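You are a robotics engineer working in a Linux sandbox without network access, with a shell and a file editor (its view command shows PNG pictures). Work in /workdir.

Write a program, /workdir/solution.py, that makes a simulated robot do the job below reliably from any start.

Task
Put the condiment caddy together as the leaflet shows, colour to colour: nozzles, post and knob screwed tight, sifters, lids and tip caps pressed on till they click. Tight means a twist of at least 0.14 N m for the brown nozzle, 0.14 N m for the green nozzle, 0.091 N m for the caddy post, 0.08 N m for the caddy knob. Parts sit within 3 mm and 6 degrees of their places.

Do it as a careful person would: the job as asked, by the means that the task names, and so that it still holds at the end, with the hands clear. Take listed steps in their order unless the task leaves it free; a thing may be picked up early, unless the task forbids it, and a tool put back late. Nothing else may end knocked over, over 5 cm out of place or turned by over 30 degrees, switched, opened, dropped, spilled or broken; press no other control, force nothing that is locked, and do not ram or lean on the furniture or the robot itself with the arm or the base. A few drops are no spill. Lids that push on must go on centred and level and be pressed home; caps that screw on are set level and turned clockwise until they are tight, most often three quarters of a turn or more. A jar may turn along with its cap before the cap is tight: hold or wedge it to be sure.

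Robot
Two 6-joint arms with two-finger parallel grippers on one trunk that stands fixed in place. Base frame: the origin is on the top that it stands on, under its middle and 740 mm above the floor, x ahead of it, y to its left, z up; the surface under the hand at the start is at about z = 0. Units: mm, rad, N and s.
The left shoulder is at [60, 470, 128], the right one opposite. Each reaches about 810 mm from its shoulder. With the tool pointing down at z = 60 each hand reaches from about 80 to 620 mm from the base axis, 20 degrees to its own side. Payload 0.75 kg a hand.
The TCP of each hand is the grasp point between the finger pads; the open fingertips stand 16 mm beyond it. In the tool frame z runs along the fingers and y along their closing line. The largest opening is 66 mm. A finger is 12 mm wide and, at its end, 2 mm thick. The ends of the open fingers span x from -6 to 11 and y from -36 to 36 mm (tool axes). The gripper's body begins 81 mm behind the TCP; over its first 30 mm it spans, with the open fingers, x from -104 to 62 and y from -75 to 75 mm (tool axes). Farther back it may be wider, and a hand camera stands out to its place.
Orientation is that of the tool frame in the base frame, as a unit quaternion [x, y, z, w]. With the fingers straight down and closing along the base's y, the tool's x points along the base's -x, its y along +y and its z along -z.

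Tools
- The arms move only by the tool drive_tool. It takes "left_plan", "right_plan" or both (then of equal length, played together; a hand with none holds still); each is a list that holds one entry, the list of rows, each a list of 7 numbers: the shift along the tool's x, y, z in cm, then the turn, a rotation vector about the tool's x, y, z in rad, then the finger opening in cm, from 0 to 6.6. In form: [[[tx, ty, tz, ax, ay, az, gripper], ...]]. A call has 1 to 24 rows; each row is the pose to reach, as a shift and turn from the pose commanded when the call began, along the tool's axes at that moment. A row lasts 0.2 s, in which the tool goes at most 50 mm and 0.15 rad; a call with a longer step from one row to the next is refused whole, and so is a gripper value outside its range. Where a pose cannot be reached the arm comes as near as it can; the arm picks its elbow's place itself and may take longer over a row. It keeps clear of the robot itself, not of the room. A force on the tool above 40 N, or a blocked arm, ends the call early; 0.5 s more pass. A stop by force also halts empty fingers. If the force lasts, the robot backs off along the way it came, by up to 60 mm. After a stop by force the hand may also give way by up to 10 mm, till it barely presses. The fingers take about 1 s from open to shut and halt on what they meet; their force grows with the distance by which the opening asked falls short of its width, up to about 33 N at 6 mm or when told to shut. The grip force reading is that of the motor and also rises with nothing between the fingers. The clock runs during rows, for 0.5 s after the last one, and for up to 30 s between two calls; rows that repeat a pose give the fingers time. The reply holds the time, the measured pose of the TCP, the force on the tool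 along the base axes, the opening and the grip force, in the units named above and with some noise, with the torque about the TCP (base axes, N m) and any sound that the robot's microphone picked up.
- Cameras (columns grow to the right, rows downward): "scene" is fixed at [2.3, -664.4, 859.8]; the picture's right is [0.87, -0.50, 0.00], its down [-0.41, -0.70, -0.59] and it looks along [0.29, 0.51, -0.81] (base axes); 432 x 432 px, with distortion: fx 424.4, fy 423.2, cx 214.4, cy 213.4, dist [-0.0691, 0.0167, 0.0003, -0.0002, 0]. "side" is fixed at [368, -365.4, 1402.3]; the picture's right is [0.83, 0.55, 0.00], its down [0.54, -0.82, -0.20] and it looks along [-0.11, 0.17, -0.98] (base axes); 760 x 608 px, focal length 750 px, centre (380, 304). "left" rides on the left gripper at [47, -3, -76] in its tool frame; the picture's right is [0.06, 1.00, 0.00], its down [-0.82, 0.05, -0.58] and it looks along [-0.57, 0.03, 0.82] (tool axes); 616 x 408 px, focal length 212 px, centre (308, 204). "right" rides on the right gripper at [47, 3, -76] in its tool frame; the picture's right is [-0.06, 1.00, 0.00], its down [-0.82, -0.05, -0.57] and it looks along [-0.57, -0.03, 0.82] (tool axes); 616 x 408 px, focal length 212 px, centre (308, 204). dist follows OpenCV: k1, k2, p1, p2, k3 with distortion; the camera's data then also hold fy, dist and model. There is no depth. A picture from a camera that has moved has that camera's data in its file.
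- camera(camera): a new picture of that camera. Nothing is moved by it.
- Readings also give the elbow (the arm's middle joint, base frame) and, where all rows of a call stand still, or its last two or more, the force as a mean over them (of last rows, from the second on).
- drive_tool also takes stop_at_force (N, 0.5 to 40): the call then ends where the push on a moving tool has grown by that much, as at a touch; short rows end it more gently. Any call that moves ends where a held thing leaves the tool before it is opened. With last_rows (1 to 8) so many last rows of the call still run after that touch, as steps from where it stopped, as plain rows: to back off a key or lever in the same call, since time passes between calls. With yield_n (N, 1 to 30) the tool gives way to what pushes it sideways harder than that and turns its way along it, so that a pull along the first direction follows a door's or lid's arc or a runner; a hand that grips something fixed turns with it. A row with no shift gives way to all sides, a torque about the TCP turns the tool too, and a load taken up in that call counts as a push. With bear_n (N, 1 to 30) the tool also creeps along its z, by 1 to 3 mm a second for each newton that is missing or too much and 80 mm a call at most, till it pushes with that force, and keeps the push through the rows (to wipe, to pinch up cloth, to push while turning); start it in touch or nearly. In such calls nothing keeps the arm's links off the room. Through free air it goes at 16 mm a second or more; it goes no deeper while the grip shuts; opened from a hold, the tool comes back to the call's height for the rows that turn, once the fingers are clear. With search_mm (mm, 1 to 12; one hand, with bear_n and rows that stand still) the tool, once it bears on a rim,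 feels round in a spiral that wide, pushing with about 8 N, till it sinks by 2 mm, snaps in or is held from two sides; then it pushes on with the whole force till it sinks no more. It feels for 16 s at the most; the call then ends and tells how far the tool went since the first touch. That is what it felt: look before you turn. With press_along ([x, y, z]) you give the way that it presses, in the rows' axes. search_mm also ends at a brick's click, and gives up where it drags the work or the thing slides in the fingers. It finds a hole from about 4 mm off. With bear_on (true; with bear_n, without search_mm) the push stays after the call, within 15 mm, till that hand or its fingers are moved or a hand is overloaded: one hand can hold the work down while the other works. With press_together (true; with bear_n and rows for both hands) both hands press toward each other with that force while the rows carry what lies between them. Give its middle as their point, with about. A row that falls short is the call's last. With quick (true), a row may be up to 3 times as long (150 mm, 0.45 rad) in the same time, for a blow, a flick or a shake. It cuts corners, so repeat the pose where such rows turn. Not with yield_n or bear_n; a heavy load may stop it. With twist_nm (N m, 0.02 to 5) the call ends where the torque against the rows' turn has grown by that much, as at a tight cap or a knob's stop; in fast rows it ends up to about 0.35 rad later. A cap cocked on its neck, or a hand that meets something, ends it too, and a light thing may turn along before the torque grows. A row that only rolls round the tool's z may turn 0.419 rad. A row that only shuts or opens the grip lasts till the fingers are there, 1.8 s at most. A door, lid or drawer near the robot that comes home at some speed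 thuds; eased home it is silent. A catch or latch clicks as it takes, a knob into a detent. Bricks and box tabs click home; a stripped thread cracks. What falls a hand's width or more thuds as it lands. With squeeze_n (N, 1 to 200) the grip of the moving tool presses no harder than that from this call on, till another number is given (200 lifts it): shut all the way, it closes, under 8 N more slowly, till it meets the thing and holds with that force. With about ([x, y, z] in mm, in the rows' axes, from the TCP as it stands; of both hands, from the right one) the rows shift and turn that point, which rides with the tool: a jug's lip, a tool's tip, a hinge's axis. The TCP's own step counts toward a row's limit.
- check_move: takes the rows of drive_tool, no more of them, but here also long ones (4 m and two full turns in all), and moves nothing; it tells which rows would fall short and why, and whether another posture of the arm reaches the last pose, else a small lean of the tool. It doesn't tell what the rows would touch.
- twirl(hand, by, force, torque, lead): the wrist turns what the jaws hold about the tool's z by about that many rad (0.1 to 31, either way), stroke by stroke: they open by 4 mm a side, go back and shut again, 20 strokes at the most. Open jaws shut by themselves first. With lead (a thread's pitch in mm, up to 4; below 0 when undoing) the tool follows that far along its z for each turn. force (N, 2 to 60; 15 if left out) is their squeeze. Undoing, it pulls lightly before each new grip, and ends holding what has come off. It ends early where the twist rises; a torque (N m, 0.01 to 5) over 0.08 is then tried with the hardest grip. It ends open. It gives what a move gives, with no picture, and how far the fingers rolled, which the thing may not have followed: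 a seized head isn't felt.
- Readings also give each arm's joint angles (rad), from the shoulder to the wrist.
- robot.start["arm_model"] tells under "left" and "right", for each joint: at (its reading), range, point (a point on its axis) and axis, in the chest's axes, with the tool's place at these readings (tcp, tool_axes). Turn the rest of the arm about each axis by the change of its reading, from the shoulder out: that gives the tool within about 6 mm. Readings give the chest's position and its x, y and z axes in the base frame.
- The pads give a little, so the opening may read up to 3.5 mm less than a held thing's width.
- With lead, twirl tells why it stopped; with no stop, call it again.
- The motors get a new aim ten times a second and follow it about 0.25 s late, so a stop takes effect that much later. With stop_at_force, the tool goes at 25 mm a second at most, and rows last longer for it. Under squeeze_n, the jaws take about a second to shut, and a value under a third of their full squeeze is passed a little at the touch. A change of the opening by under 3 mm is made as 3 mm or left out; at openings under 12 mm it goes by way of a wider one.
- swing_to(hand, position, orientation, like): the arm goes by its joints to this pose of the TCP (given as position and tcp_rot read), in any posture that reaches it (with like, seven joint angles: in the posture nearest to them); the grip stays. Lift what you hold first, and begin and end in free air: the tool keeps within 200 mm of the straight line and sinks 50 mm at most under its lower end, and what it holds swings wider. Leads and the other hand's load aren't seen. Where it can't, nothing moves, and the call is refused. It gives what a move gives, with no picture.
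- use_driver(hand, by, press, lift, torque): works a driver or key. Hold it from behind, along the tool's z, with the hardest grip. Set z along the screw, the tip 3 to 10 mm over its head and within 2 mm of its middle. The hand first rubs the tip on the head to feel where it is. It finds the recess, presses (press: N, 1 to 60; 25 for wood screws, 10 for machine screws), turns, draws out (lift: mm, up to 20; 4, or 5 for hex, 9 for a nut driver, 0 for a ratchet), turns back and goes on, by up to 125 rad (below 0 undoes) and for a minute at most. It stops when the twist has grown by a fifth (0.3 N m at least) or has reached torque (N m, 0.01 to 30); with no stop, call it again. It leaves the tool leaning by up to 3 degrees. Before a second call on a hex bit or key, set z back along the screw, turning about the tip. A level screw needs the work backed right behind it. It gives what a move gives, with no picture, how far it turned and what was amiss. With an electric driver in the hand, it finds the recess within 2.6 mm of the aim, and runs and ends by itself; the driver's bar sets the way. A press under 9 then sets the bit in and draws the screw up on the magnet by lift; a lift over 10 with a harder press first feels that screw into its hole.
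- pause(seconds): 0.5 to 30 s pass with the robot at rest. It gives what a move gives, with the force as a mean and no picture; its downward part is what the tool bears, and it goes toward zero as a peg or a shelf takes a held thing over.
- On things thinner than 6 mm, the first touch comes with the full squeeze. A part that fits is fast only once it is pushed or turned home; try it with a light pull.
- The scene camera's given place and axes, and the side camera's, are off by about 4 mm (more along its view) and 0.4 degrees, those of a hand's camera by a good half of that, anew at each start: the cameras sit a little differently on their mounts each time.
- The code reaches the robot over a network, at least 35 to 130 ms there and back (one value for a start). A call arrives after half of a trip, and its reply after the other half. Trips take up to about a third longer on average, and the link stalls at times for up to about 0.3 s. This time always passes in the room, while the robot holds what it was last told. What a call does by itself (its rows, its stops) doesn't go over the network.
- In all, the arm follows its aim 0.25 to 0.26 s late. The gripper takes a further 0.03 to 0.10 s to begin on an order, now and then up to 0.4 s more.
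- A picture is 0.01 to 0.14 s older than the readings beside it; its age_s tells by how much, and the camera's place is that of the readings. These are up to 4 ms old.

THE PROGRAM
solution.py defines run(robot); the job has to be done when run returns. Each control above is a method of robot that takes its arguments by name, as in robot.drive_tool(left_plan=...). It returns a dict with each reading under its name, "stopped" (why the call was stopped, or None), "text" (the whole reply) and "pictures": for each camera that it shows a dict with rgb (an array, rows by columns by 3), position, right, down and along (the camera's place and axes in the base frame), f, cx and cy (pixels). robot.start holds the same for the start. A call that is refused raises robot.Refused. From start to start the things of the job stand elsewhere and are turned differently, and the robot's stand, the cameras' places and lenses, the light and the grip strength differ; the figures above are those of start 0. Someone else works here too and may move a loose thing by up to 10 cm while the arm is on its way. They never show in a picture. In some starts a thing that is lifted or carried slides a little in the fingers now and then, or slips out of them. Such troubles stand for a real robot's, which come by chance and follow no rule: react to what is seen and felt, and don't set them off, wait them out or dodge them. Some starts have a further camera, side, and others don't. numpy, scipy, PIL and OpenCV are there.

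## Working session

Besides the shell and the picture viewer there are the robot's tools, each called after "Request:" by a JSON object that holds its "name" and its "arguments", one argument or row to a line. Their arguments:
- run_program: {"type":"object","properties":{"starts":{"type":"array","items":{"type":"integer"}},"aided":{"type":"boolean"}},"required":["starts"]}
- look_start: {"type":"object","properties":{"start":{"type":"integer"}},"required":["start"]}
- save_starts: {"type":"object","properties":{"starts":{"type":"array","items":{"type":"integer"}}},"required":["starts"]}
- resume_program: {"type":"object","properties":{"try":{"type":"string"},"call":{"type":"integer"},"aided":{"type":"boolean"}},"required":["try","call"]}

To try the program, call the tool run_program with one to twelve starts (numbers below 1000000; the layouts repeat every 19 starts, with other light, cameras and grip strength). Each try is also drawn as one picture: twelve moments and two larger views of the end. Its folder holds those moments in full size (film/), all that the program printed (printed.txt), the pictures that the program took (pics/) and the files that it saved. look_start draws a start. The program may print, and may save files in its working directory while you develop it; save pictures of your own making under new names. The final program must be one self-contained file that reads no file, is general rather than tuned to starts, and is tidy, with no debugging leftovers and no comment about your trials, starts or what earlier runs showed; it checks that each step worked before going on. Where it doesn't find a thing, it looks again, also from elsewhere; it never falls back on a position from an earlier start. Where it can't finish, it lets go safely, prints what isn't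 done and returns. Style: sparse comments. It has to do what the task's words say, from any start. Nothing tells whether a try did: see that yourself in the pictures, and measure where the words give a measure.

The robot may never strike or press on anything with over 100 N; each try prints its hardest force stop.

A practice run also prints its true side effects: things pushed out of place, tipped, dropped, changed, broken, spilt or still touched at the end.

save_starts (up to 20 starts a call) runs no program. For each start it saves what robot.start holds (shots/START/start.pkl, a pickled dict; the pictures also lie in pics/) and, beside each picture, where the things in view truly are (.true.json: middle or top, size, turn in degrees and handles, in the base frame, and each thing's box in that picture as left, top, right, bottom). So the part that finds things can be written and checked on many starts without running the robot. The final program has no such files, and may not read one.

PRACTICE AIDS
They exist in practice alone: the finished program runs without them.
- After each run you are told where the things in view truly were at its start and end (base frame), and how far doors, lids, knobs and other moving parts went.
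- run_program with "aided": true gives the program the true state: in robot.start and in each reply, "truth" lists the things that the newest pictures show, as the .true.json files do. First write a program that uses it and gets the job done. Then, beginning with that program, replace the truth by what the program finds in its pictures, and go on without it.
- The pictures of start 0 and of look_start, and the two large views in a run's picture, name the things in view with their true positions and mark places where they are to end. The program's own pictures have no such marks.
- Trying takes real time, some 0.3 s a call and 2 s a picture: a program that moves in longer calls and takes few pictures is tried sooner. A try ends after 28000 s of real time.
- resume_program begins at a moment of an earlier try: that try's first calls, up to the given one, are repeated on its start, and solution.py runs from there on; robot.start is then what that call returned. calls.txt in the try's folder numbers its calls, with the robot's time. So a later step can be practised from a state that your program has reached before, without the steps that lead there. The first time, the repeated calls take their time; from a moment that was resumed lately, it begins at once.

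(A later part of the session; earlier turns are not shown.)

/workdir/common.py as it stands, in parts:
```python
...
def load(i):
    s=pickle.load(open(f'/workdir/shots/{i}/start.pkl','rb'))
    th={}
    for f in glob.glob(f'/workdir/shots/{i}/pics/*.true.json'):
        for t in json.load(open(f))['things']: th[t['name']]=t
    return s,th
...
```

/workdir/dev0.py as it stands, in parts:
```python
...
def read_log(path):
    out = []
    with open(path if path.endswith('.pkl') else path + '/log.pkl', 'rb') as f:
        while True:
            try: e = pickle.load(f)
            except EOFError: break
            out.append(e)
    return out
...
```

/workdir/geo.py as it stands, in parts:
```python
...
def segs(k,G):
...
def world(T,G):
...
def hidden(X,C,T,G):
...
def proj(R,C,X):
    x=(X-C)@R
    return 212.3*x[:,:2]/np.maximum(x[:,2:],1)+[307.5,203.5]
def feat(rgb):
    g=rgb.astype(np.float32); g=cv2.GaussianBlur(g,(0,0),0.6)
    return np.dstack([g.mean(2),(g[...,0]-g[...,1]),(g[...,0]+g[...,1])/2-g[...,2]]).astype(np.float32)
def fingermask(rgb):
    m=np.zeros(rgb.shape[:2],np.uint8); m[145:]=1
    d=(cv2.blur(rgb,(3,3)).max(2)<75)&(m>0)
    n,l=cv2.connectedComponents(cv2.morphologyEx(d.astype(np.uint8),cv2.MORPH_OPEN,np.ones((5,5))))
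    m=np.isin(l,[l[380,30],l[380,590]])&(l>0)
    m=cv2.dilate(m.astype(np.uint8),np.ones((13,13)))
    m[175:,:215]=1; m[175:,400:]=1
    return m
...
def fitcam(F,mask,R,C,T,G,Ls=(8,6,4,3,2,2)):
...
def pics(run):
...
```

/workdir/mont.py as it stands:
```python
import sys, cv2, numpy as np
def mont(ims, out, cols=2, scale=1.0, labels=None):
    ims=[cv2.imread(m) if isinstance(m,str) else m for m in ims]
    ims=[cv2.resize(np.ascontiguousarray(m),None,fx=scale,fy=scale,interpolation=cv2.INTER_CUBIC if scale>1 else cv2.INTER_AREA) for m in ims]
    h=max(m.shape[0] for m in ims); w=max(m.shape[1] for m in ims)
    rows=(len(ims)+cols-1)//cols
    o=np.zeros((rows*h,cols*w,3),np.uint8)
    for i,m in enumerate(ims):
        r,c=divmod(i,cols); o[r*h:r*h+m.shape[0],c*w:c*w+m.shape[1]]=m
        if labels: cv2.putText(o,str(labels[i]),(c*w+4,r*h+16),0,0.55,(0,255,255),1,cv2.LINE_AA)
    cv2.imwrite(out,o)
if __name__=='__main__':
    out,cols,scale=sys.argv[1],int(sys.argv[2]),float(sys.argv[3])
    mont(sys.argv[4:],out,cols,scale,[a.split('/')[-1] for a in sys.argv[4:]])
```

View /workdir/v/a.png

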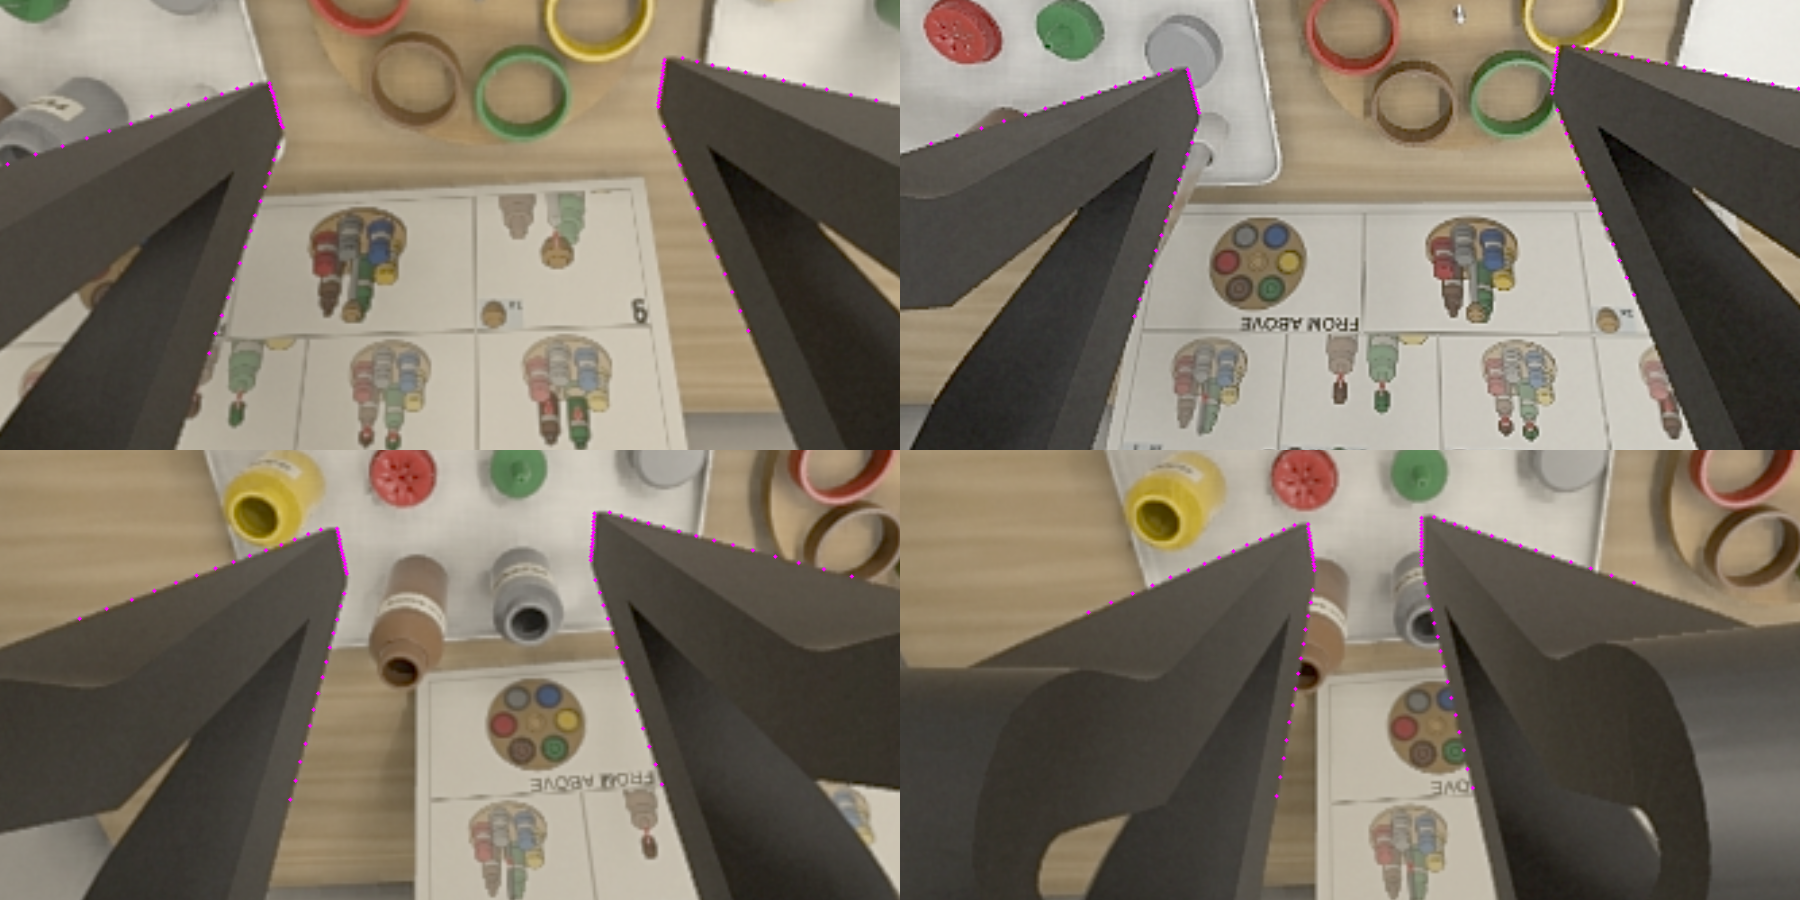

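Request:
{"name": "run_program", "arguments": {
  "starts": [1,7,9,12,15,17],
  "aided": true
}}

```text
start 1: the program ran to its end; ended at 13 s after 18 calls; force stops 0; side effects: none; picture: runs/005_start1/film.png
truly, at the start (base frame, mm): condiment caddy middle [256.0, 48.0, 16.0], turned 93.0 degrees; blue salt shaker middle [374.0, 440.0, 38.0], turned -102.0 degrees; grey pepper shaker middle [374.0, -180.0, 38.0], turned -78.0 degrees; brown soy sauce cruet middle [374.0, -250.0, 59.0], turned -114.0 degrees; red chilli shaker middle [293.0, 348.0, 38.0], turned -173.0 degrees; yellow garlic shaker middle [300.0, -320.0, 38.0], turned -78.0 degrees; green vinegar cruet middle [374.0, 300.0, 59.0], turned -66.0 degrees; blue sifter middle [226.0, -180.0, 11.0], turned 90.0 degrees; blue shaker lid middle [384.0, 373.0, 14.0], turned -29.0 degrees; grey sifter middle [226.0, 370.0, 11.0], turned 90.0 degrees; grey shaker lid middle [300.0, -110.0, 14.0], turned 90.0 degrees; brown nozzle middle [249.0, 227.0, 22.0], turned -70.0 degrees; brown tip cap middle [226.0, -250.0, 17.0], turned 90.0 degrees; red sifter middle [300.0, -250.0, 11.0], turned 90.0 degrees; red shaker lid middle [211.0, -98.0, 14.0], turned 4.0 degrees; yellow sifter middle [357.0, 227.0, 11.0], turned 148.0 degrees
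truly, at the end (base frame, mm): condiment caddy middle [256.0, 48.0, 16.0], turned 93.0 degrees; blue salt shaker middle [374.0, 440.0, 38.0], turned -102.0 degrees; grey pepper shaker middle [374.0, -180.0, 38.0], turned -78.0 degrees; brown soy sauce cruet middle [374.0, -250.0, 59.0], turned -114.0 degrees; red chilli shaker middle [293.0, 348.0, 38.0], turned -173.0 degrees; yellow garlic shaker middle [300.0, -320.0, 38.0], turned -78.0 degrees; green vinegar cruet middle [374.0, 300.0, 59.0], turned -66.0 degrees; blue sifter middle [226.0, -180.0, 11.0], turned 90.0 degrees; blue shaker lid middle [384.0, 373.0, 14.0], turned -29.0 degrees; grey sifter middle [226.0, 370.0, 11.0], turned 90.0 degrees; grey shaker lid middle [300.0, -110.0, 14.0], turned 90.0 degrees; brown nozzle middle [249.0, 227.0, 22.0], turned -70.0 degrees; brown tip cap middle [226.0, -250.0, 17.0], turned 90.0 degrees; red sifter middle [300.0, -250.0, 11.0], turned 90.0 degrees; red shaker lid middle [211.0, -98.0, 14.0], turned 4.0 degrees; yellow sifter middle [357.0, 227.0, 11.0], turned 148.0 degrees

start 7: the program ran to its end; ended at 15 s after 18 calls; force stops 0; side effects: none; picture: runs/005_start7/film.png
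truly, at the start (base frame, mm): condiment caddy middle [296.0, 58.0, 16.0], turned -95.0 degrees; blue salt shaker middle [374.0, 440.0, 38.0], turned -102.0 degrees; grey pepper shaker middle [374.0, -180.0, 38.0], turned -78.0 degrees; brown soy sauce cruet middle [374.0, -250.0, 59.0], turned -114.0 degrees; red chilli shaker middle [232.0, 279.0, 38.0], turned 130.0 degrees; yellow garlic shaker middle [300.0, -320.0, 38.0], turned -78.0 degrees; green vinegar cruet middle [374.0, 300.0, 59.0], turned -66.0 degrees; blue sifter middle [226.0, -180.0, 11.0], turned 90.0 degrees; blue shaker lid middle [358.0, 226.0, 14.0], turned 164.0 degrees; grey sifter middle [210.0, 377.0, 11.0], turned 32.0 degrees; grey shaker lid middle [300.0, -110.0, 14.0], turned 90.0 degrees; brown nozzle middle [203.0, 214.0, 22.0], turned -113.0 degrees; brown tip cap middle [282.0, -204.0, 13.0], turned -118.0 degrees; red sifter middle [300.0, -250.0, 11.0], turned 90.0 degrees; red shaker lid middle [223.0, -100.0, 14.0], turned 39.0 degrees; yellow sifter middle [300.0, 300.0, 11.0], turned 90.0 degrees
truly, at the end (base frame, mm): condiment caddy middle [296.0, 58.0, 16.0], turned -95.0 degrees; blue salt shaker middle [374.0, 440.0, 38.0], turned -102.0 degrees; grey pepper shaker middle [374.0, -180.0, 38.0], turned -78.0 degrees; brown soy sauce cruet middle [374.0, -250.0, 59.0], turned -114.0 degrees; red chilli shaker middle [232.0, 279.0, 38.0], turned 130.0 degrees; yellow garlic shaker middle [300.0, -320.0, 38.0], turned -78.0 degrees; green vinegar cruet middle [374.0, 300.0, 59.0], turned -66.0 degrees; blue sifter middle [226.0, -180.0, 11.0], turned 90.0 degrees; blue shaker lid middle [358.0, 226.0, 14.0], turned 164.0 degrees; grey sifter middle [210.0,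 377.0, 11.0], turned 32.0 degrees; grey shaker lid middle [300.0, -110.0, 14.0], turned 90.0 degrees; brown nozzle middle [203.0, 214.0, 22.0], turned -113.0 degrees; brown tip cap middle [282.0, -204.0, 13.0], turned -118.0 degrees; red sifter middle [300.0, -250.0, 11.0], turned 90.0 degrees; red shaker lid middle [223.0, -100.0, 14.0], turned 39.0 degrees; yellow sifter middle [300.0, 300.0, 11.0], turned 90.0 degrees

start 9: the program ran to its end; ended at 14 s after 18 calls; force stops 0; side effects: none; picture: runs/005_start9/film.png
truly, at the start (base frame, mm): condiment caddy middle [316.0, -148.0, 16.0], turned -8.0 degrees; blue salt shaker middle [424.0, 240.0, 38.0], turned -102.0 degrees; grey pepper shaker middle [424.0, -380.0, 38.0], turned -78.0 degrees; brown soy sauce cruet middle [424.0, -450.0, 59.0], turned -114.0 degrees; red chilli shaker middle [373.0, 175.0, 38.0], turned 156.0 degrees; yellow garlic shaker middle [350.0, -520.0, 38.0], turned -78.0 degrees; green vinegar cruet middle [424.0, 100.0, 59.0], turned -66.0 degrees; blue sifter middle [276.0, -380.0, 11.0], turned 90.0 degrees; blue shaker lid middle [295.0, 87.0, 14.0], turned -180.0 degrees; grey sifter middle [276.0, 170.0, 11.0], turned 90.0 degrees; grey shaker lid middle [350.0, -310.0, 14.0], turned 90.0 degrees; brown nozzle middle [298.0, 13.0, 22.0], turned 170.0 degrees; brown tip cap middle [263.0, -439.0, 13.0], turned -79.0 degrees; red sifter middle [350.0, -450.0, 11.0], turned 90.0 degrees; red shaker lid middle [275.0, -295.0, 14.0], turned -18.0 degrees; yellow sifter middle [350.0, 100.0, 11.0], turned 90.0 degrees
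truly, at the end (base frame, mm): condiment caddy middle [316.0, -148.0, 16.0], turned -8.0 degrees; blue salt shaker middle [424.0, 240.0, 38.0], turned -102.0 degrees; grey pepper shaker middle [424.0, -380.0, 38.0], turned -78.0 degrees; brown soy sauce cruet middle [424.0, -450.0, 59.0], turned -114.0 degrees; red chilli shaker middle [373.0, 175.0, 38.0], turned 156.0 degrees; yellow garlic shaker middle [350.0, -520.0, 38.0], turned -78.0 degrees; green vinegar cruet middle [424.0, 100.0, 59.0], turned -66.0 degrees; blue sifter middle [276.0, -380.0, 11.0], turned 90.0 degrees; blue shaker lid middle [295.0, 87.0, 14.0], turned -180.0 degrees; grey sifter middle [276.0, 170.0, 11.0], turned 90.0 degrees; grey shaker lid middle [350.0, -310.0, 14.0], turned 90.0 degrees; brown nozzle middle [298.0, 13.0, 22.0], turned 170.0 degrees; brown tip cap middle [263.0, -439.0, 13.0], turned -79.0 degrees; red sifter middle [350.0, -450.0, 11.0], turned 90.0 degrees; red shaker lid middle [275.0, -295.0, 14.0], turned -18.0 degrees; yellow sifter middle [350.0, 100.0, 11.0], turned 90.0 degrees

start 12: the program ran to its end; ended at 13 s after 18 calls; force stops 0; side effects: none; picture: runs/005_start12/film.png
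truly, at the start (base frame, mm): condiment caddy middle [341.0, -147.0, 16.0], turned -91.0 degrees; blue salt shaker middle [424.0, 240.0, 38.0], turned -102.0 degrees; grey pepper shaker middle [424.0, -380.0, 38.0], turned -78.0 degrees; brown soy sauce cruet middle [424.0, -450.0, 59.0], turned -114.0 degrees; red chilli shaker middle [386.0, 167.0, 38.0], turned -171.0 degrees; yellow garlic shaker middle [350.0, -520.0, 38.0], turned -78.0 degrees; green vinegar cruet middle [424.0, 100.0, 59.0], turned -66.0 degrees; blue sifter middle [279.0, -415.0, 11.0], turned -28.0 degrees; blue shaker lid middle [269.0, 83.0, 14.0], turned 179.0 degrees; grey sifter middle [295.0, 171.0, 11.0], turned -20.0 degrees; grey shaker lid middle [350.0, -310.0, 14.0], turned 90.0 degrees; brown nozzle middle [290.0, 28.0, 22.0], turned 104.0 degrees; brown tip cap middle [428.0, -279.0, 13.0], turned -178.0 degrees; red sifter middle [350.0, -450.0, 11.0], turned 90.0 degrees; red shaker lid middle [276.0, -310.0, 14.0], turned 90.0 degrees; yellow sifter middle [350.0, 100.0, 11.0], turned 90.0 degrees
truly, at the end (base frame, mm): condiment caddy middle [341.0, -147.0, 16.0], turned -91.0 degrees; blue salt shaker middle [424.0, 240.0, 38.0], turned -102.0 degrees; grey pepper shaker middle [424.0, -380.0, 38.0], turned -78.0 degrees; brown soy sauce cruet middle [424.0, -450.0, 59.0], turned -114.0 degrees; red chilli shaker middle [386.0, 167.0, 38.0], turned -171.0 degrees; yellow garlic shaker middle [350.0, -520.0, 38.0], turned -78.0 degrees; green vinegar cruet middle [424.0, 100.0, 59.0], turned -66.0 degrees; blue sifter middle [279.0, -415.0, 11.0], turned -28.0 degrees; blue shaker lid middle [269.0, 83.0, 14.0], turned 179.0 degrees; grey sifter middle [295.0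, 171.0, 11.0], turned -20.0 degrees; grey shaker lid middle [350.0, -310.0, 14.0], turned 90.0 degrees; brown nozzle middle [290.0, 28.0, 22.0], turned 104.0 degrees; brown tip cap middle [428.0, -279.0, 13.0], turned -178.0 degrees; red sifter middle [350.0, -450.0, 11.0], turned 90.0 degrees; red shaker lid middle [276.0, -310.0, 14.0], turned 90.0 degrees; yellow sifter middle [350.0, 100.0, 11.0], turned 90.0 degrees

start 15: the program ran to its end; ended at 14 s after 18 calls; force stops 0; side effects: none; picture: runs/005_start15/film.png
truly, at the start (base frame, mm): condiment caddy middle [321.0, -143.0, 16.0], turned 87.0 degrees; blue salt shaker middle [424.0, 240.0, 38.0], turned -102.0 degrees; grey pepper shaker middle [424.0, -380.0, 38.0], turned -78.0 degrees; brown soy sauce cruet middle [424.0, -450.0, 59.0], turned -114.0 degrees; red chilli shaker middle [432.0, 172.0, 38.0], turned 168.0 degrees; yellow garlic shaker middle [350.0, -520.0, 38.0], turned -78.0 degrees; green vinegar cruet middle [360.0, 160.0, 59.0], turned -39.0 degrees; blue sifter middle [276.0, -380.0, 11.0], turned 90.0 degrees; blue shaker lid middle [276.0, 100.0, 14.0], turned 90.0 degrees; grey sifter middle [345.0, 88.0, 11.0], turned -107.0 degrees; grey shaker lid middle [350.0, -310.0, 14.0], turned 90.0 degrees; brown nozzle middle [279.0, 9.0, 22.0], turned -32.0 degrees; brown tip cap middle [267.0, -447.0, 14.0], turned -26.0 degrees; red sifter middle [350.0, -450.0, 11.0], turned 90.0 degrees; red shaker lid middle [276.0, -310.0, 14.0], turned 90.0 degrees; yellow sifter middle [430.0, 17.0, 11.0], turned -145.0 degrees
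truly, at the end (base frame, mm): condiment caddy middle [321.0, -143.0, 16.0], turned 87.0 degrees; blue salt shaker middle [424.0, 240.0, 38.0], turned -102.0 degrees; grey pepper shaker middle [424.0, -380.0, 38.0], turned -78.0 degrees; brown soy sauce cruet middle [424.0, -450.0, 59.0], turned -114.0 degrees; red chilli shaker middle [432.0, 172.0, 38.0], turned 168.0 degrees; yellow garlic shaker middle [350.0, -520.0, 38.0], turned -78.0 degrees; green vinegar cruet middle [360.0, 160.0, 59.0], turned -39.0 degrees; blue sifter middle [276.0, -380.0, 11.0], turned 90.0 degrees; blue shaker lid middle [276.0, 100.0, 14.0], turned 90.0 degrees; grey sifter middle [345.0, 88.0, 11.0], turned -107.0 degrees; grey shaker lid middle [350.0, -310.0, 14.0], turned 90.0 degrees; brown nozzle middle [279.0, 9.0, 22.0], turned -32.0 degrees; brown tip cap middle [267.0, -447.0, 14.0], turned -26.0 degrees; red sifter middle [350.0, -450.0, 11.0], turned 90.0 degrees; red shaker lid middle [276.0, -310.0, 14.0], turned 90.0 degrees; yellow sifter middle [430.0, 17.0, 11.0], turned -145.0 degrees

start 17: the program ran to its end; ended at 14 s after 18 calls; force stops 0; side effects: none; picture: runs/005_start17/film.png
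truly, at the start (base frame, mm): condiment caddy middle [365.0, 9.0, 16.0], turned -96.0 degrees; blue salt shaker middle [424.0, 390.0, 38.0], turned -102.0 degrees; grey pepper shaker middle [424.0, -230.0, 38.0], turned -78.0 degrees; brown soy sauce cruet middle [424.0, -300.0, 59.0], turned -114.0 degrees; red chilli shaker middle [350.0, 320.0, 38.0], turned -78.0 degrees; yellow garlic shaker middle [350.0, -370.0, 38.0], turned -78.0 degrees; green vinegar cruet middle [394.0, 238.0, 59.0], turned -130.0 degrees; blue sifter middle [276.0, -230.0, 11.0], turned 90.0 degrees; blue shaker lid middle [276.0, 250.0, 14.0], turned 90.0 degrees; grey sifter middle [276.0, 320.0, 11.0], turned 90.0 degrees; grey shaker lid middle [350.0, -160.0, 14.0], turned 90.0 degrees; brown nozzle middle [263.0, 158.0, 22.0], turned -115.0 degrees; brown tip cap middle [276.0, -300.0, 17.0], turned 90.0 degrees; red sifter middle [350.0, -300.0, 11.0], turned 90.0 degrees; red shaker lid middle [264.0, -151.0, 14.0], turned 62.0 degrees; yellow sifter middle [399.0, 164.0, 11.0], turned 79.0 degrees
truly, at the end (base frame, mm): condiment caddy middle [365.0, 9.0, 16.0], turned -96.0 degrees; blue salt shaker middle [424.0, 390.0, 38.0], turned -102.0 degrees; grey pepper shaker middle [424.0, -230.0, 38.0], turned -78.0 degrees; brown soy sauce cruet middle [424.0, -300.0, 59.0], turned -114.0 degrees; red chilli shaker middle [350.0, 320.0, 38.0], turned -78.0 degrees; yellow garlic shaker middle [350.0, -370.0, 38.0], turned -78.0 degrees; green vinegar cruet middle [394.0, 238.0, 59.0], turned -130.0 degrees; blue sifter middle [276.0, -230.0, 11.0], turned 90.0 degrees; blue shaker lid middle [276.0, 250.0, 14.0], turned 90.0 degrees; grey sifter middle [276.0, 320.0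, 11.0], turned 90.0 degrees; grey shaker lid middle [350.0, -160.0, 14.0], turned 90.0 degrees; brown nozzle middle [263.0, 158.0, 22.0], turned -115.0 degrees; brown tip cap middle [276.0, -300.0, 17.0], turned 90.0 degrees; red sifter middle [350.0, -300.0, 11.0], turned 90.0 degrees; red shaker lid middle [264.0, -151.0, 14.0], turned 62.0 degrees; yellow sifter middle [399.0, 164.0, 11.0], turned 79.0 degrees
```

```bash
cd /workdir; ls -ld --time-style=full-iso runs/*/log.pkl; ls -l --time-style=full-iso runs/*/solution.py
```

```text
-rw-r--r-- 1 agent agent 10276132 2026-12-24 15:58:10.377831702 +0000 runs/003_start0/log.pkl
-rw-r--r-- 1 agent agent 37763082 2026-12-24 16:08:15.436023451 +0000 runs/004_start0/log.pkl
-rw-r--r-- 1 agent agent  6219793 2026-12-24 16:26:35.717894031 +0000 runs/005_start1/log.pkl
-rw-r--r-- 1 agent agent  6255648 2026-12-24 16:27:01.961894990 +0000 runs/005_start12/log.pkl
-rw-r--r-- 1 agent agent  6218778 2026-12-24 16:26:34.665893992 +0000 runs/005_start15/log.pkl
-rw-r--r-- 1 agent agent  5794456 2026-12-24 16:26:36.909894074 +0000 runs/005_start17/log.pkl
-rw-r--r-- 1 agent agent  5895359 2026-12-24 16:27:06.749895165 +0000 runs/005_start7/log.pkl
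-rw-r--r-- 1 agent agent  6288815 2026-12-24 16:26:38.033894115 +0000 runs/005_start9/log.pkl
-rw-r--r-- 1 agent agent 2579 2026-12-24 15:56:49.829109426 +0000 runs/002_start0/solution.py
-rw-r--r-- 1 agent agent 2580 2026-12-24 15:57:37.692689194 +0000 runs/003_start0/solution.py
-rw-r--r-- 1 agent agent 1504 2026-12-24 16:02:33.039380359 +0000 runs/004_start0/solution.py
-rw-r--r-- 1 agent agent 1245 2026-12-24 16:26:10.629583965 +0000 runs/005_start1/solution.py
-rw-r--r-- 1 agent agent 1245 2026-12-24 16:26:40.079616539 +0000 runs/005_start12/solution.py
-rw-r--r-- 1 agent agent 1245 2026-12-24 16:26:10.858688981 +0000 runs/005_start15/solution.py
-rw-r--r-- 1 agent agent 1245 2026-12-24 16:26:11.677422282 +0000 runs/005_start17/solution.py
-rw-r--r-- 1 agent agent 1245 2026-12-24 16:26:42.958359078 +0000 runs/005_start7/solution.py
-rw-r--r-- 1 agent agent 1245 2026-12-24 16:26:11.872160740 +0000 runs/005_start9/solution.py
```

```bash
cd /workdir; cat > t7.py <<'EOF'
from geo import *
import geo, kin
from mont import mont
G=pickle.load(open('G.pkl','rb'))
def truthT(run):
    L=read_log(run); th={t['name']:t for e in L for t in e[2].get('truth',[])}; T={}
    for n,t in th.items():
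        if t['tilt']<5: T[n]=[n.split()[-1],t['centre'][0],t['centre'][1],t['foot_top_z'][0],np.radians(t['yaw'])]
    x,y=th['blue salt shaker']['centre'][:2]
    T.update({'yellow lid':['lid',x-74,y,4,0],'wood knob':['knob',x-148,y,4,0],'post':['post',x,y-550,4,0],'socket':['socket',x,y-550,4,0],'trayL':['tray',x-74,y-105,0,0],'trayR':['tray',x-74,y-655,0,0]})
    return T
def coarse(p,T):
    hsv=cv2.cvtColor(p['rgb'],cv2.COLOR_RGB2HSV); h=hsv[...,0].astype(int)*2; sat=hsv[...,1]
    ms={'red':((h<10)|(h>345))&(sat>130),'blue':(h>195)&(h<235)&(sat>80),'yellow':(h>42)&(h<58)&(sat>150),'green':(h>90)&(h<150)&(sat>80)}
    ms={c:cv2.distanceTransform((~m).astype(np.uint8),cv2.DIST_L2,3)-cv2.distanceTransform(m.astype(np.uint8),cv2.DIST_L2,3) for c,m in ms.items()}
    X=[(n.split()[0],[v[1],v[2],15]) for n,v in T.items() if n.split()[0] in ms and v[0] in('lid','sifter','shaker')]; XX=np.array([x for c,x in X],float)
    g=np.radians(np.arange(-8,8.1,.8)); W=np.array([(a,b,c) for a in g for b in g for c in np.radians([-6,-4,-2,0,2,4,6])]); Rs=Rot.from_rotvec(W).as_matrix()@p['R0']
    x=np.einsum('nj,kji->kni',XX-p['C0'],Rs); u=212.3*x[...,:2]/x[...,2:]+[307.5,203.5]; ok=(u[...,0]>0)&(u[...,0]<615)&(u[...,1]>0)&(u[...,1]<165); u=np.where(ok[...,None],u,0).astype(int)
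    f=sum(np.where(ok[:,i],np.minimum(ms[c][u[:,i,1],u[:,i,0]],15),3) for i,(c,_) in enumerate(X))
    return Rs[np.argsort(f)[:4]]
out=[]
for st in (1,7,9,12,15,17):
    T=truthT(f'runs/005_start{st}'); P=pics(f'runs/005_start{st}')
    for p in P:
        F,m=feat(p['rgb']),fingermask(p['rgb']); p['mask']=m
        p['R'],p['C'],p['q'],_=max((fitcam(F,m,R,p['C0'],T,G,(10,8,6,4,3,2)) for R in coarse(p,T)),key=lambda r:r[2])
        p['T']=T; p['st']=st
    print(st,np.array([p['q'] for p in P]),np.array([np.degrees(Rot.from_matrix(p['R']@p['R0'].T).magnitude()) for p in P]).round(1)); out+=P
pickle.dump(out,open('P1.pkl','wb'))
mont([p['rgb'][:240,:,::-1] for p in out[12:24]],'v/a.png',3,1)
EOF
time OMP_NUM_THREADS=1 python3 t7.py
cat > t8.py <<'EOF'
from geo import *
G=pickle.load(open('G.pkl','rb'))
P=pickle.load(open('P1.pkl','rb')); P0,T0=pickle.load(open('P0.pkl','rb')); T0['wood knob']=T0.pop('knob')
for p in P0: p['T']=T0; p['st']=0
rng=np.random.default_rng(0); data={}
for p in P+P0[8:60:2]+P0[68::2]:
    if p['q']<.68: continue
    T=p['T']; X=[];lab=[]
    for n,k,c,yaw in world(T,G):
        if k=='tray':
            X.append(c+np.c_[rng.uniform(-110,110,600),rng.uniform(-140,140,600),np.full(600,4.)]); lab+=['tray']*600
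            X.append(c+np.c_[rng.uniform(-200,-140,200),rng.uniform(-140,140,200),np.full(200,0.)]); lab+=['table']*200; continue
        name=['red','brown','green','yellow','blue','grey'][int(n[-1])] if k=='ring' else n.split()[0]
        for z0,z1,r0,r1,ri in segs(k,G):
            a=rng.uniform(0,7,120); t=rng.uniform(.15,.85,120); r=r0+t*(r1-r0)
            if not(k in('shaker','cruet') and z0==0): X.append(c+np.c_[r*np.cos(a),r*np.sin(a),z0+t*(z1-z0)]); lab+=[name]*120
            r=ri+(r1-ri)*np.sqrt(t); X.append(c+np.c_[r*np.cos(a),r*np.sin(a),z1+0*t]); lab+=[name]*120
    X=np.vstack(X); lab=np.array(lab); u=proj(p['R'],p['C'],X); ok=(u[:,0]>3)&(u[:,0]<612)&(u[:,1]>3)&(u[:,1]<404)
    ok[ok]=p['mask'][u[ok,1].astype(int),u[ok,0].astype(int)]==0; ok[ok]=~hidden(X[ok],p['C'],T,G)
    col=p['rgb'][u[ok,1].round().astype(int),u[ok,0].round().astype(int)].astype(float); lab=lab[ok]
    if (lab=='tray').sum()<30: continue
    w=np.median(col[lab=='tray'],0); data.setdefault('W',[]).append((p['st'],p['side'],*w))
    for l in set(lab): data.setdefault(l,[]).append(np.c_[col[lab==l]/w,np.full((lab==l).sum(),p['st']*2+(p['side']=='right'))])
W=data.pop('W')
for st in (0,1,7,9):
    for side in('left','right'): print(st,side,[(int(w[3]),round(w[2]/w[3],2),round(w[4]/w[3],2)) for w in W if w[:2]==(st,side)][:6].__repr__().replace('np.float64',''))
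data={k:np.vstack(v) for k,v in data.items()}; pickle.dump(data,open('col.pkl','wb'))
for k,v in sorted(data.items()):
    hsv=cv2.cvtColor(v[None,:,:3].astype(np.float32),cv2.COLOR_RGB2HSV)[0]; h=(hsv[:,0]+60)%360-60; pc=[3,15,50,85,97]
    print(f'{k:9s}',np.median(v[:,:3],0),'H',np.percentile(h,pc).round(),'S',np.percentile(hsv[:,1],pc),'V',np.percentile(hsv[:,2],pc), 'Hmed',np.array([np.median(h[v[:,3]==s]) for s in np.unique(v[:,3])]).round()[[0,1,2,3,-2,-1]])
EOF
python3 t8.py
```

```text
1 [0.79 0.87 0.83 0.86 0.79 0.62 0.79 0.86 0.6  0.44 0.8  0.85] [3.3 0.8 3.6 1.1 3.5 1.9 3.5 0.9 3.4 3.  3.5 1. ]
7 [0.78 0.86 0.82 0.8  0.43 0.77 0.79 0.82 0.3  0.8  0.76 0.87] [2.6 6.3 2.5 6.9 4.1 6.8 2.6 6.7 4.3 6.9 2.7 6.9]
9 [0.84 0.53 0.37 0.86 0.45 0.82 0.84 0.7  0.45 0.37 0.8  0.6 ] [4.2 4.  7.7 4.  2.9 4.1 4.4 3.8 4.6 3.8 4.6 5.1]
12 [0.84 0.8  0.3  0.78 0.37 0.58 0.85 0.8  0.53 0.86 0.8  0.89] [2.2 4.4 6.9 4.  4.4 3.8 2.1 4.2 2.  4.2 2.3 4.1]
15 [0.87 0.78 0.59 0.82 0.84 0.75 0.87 0.78 0.89 0.81 0.78 0.29] [3.4 1.6 5.2 1.8 3.5 1.7 3.7 1.6 3.7 1.5 3.5 6.9]
17 [0.82 0.85 0.81 0.8  0.8  0.37 0.84 0.84 0.32 0.49 0.82 0.84] [8.1 3.  8.7 3.5 8.5 3.3 8.7 3.3 5.1 2.7 8.8 3.7]
0 left [(189, (1.03), (0.9)), (183, (1.04), (0.9)), (197, (1.04), (0.9)), (186, (1.03), (0.91)), (185, (1.03), (0.91)), (206, (1.04), (0.9))]
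0 right [(156, (1.04), (0.88)), (186, (1.05), (0.9)), (156, (1.05), (0.89)), (144, (1.06), (0.89)), (205, (1.05), (0.9)), (149, (1.05), (0.89))]
1 left [(183, (1.05), (0.97)), (164, (1.05), (0.97)), (178, (1.04), (0.98)), (167, (1.05), (0.97))]
1 right [(193, (1.01), (0.96)), (190, (1.01), (0.96)), (188, (1.01), (0.96)), (180, (1.01), (0.96)), (180, (1.01), (0.95))]
7 left [(189, (0.99), (0.96)), (173, (0.98), (0.96)), (176, (0.99), (0.96)), (200, (0.98), (0.96)), (200, (0.98), (0.96)), (189, (0.99), (0.96))]
7 right [(177, (0.96), (0.98)), (161, (0.96), (0.98)), (174, (0.97), (0.98)), (180, (0.97), (0.98))]
9 left [(199, (1.05), (0.94)), (174, (1.05), (0.95)), (182, (1.05), (0.95))]
9 right [(168, (1.05), (0.9)), (153, (1.06), (0.91)), (164, (1.06), (0.9))]
blue      [0.33 0.46 0.7 ] H [ 23. 220. 222. 227. 248.] S [0.09 0.21 0.51 0.66 0.71] V [0.29 0.5  0.7  0.87 1.  ] Hmed [222. 222. 223. 222. 222. 222.]
brown     [0.53 0.4  0.29] H [19. 23. 26. 30. 34.] S [0.09 0.24 0.43 0.53 0.74] V [0.19 0.39 0.53 0.65 0.79] Hmed [26. 27. 25. 26. 25. 25.]
condiment [0.64 0.56 0.47] H [ -8.  27.  34. 182. 253.] S [0.01 0.03 0.18 0.49 0.62] V [0.34 0.46 0.64 0.97 1.31] Hmed [35. 35. 35. 34. 34. 33.]
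green     [0.34 0.52 0.31] H [ 52.  80. 116. 124. 129.] S [0.11 0.28 0.41 0.51 0.78] V [0.12 0.37 0.52 0.67 0.81] Hmed [112. 119. 116. 111. 118.  93.]
grey      [0.64 0.64 0.65] H [-12.  31. 217. 234. 266.] S [0.01 0.02 0.04 0.07 0.26] V [0.3  0.46 0.66 0.8  0.92] Hmed [218. 217. 219. 216. 217. 222.]
post      [0.61 0.58 0.55] H [ -9.  25.  39. 221. 254.] S [0.01 0.02 0.05 0.19 0.32] V [0.38 0.48 0.62 0.85 1.37] Hmed [35. 39. 36. 83. 36. 39.]
red       [0.75 0.3  0.27] H [-2.  0.  2.  8. 19.] S [0.16 0.39 0.63 0.76 0.86] V [0.37 0.56 0.75 0.9  1.01] Hmed [3. 3. 2. 1. 2. 2.]
socket    [0.78 0.78 0.76] H [ -8.  28.  50. 141. 249.] S [0.   0.01 0.02 0.04 0.08] V [0.44 0.61 0.78 0.95 1.1 ] Hmed [43. 46. 46. 64. 37. 58.]
table     [0.84 0.73 0.56] H [34. 35. 37. 38. 40.] S [0.25 0.31 0.34 0.37 0.4 ] V [0.32 0.74 0.84 0.94 0.99] Hmed [37. 37. 37. 36. 37. 37.]
tray      [1. 1. 1.] H [-35.  21. 140. 229. 275.] S [0.   0.   0.01 0.02 0.14] V [0.64 0.84 1.01 1.13 1.24] Hmed [154. 135. 145. 136. 180. 181.]
wood      [0.79 0.64 0.43] H [31. 33. 35. 37. 38.] S [0.18 0.31 0.45 0.52 0.56] V [0.43 0.61 0.79 0.89 0.96] Hmed [35. 35. 34. 35. 35. 35.]
yellow    [0.96 0.84 0.33] H [41. 44. 47. 49. 50.] S [0.18 0.41 0.66 0.79 0.9 ] V [0.45 0.7  0.96 1.14 1.27] Hmed [47. 47. 47. 47. 47. 48.]
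real	0m54.667s
user	0m52.912s
sys	0m0.449s
```

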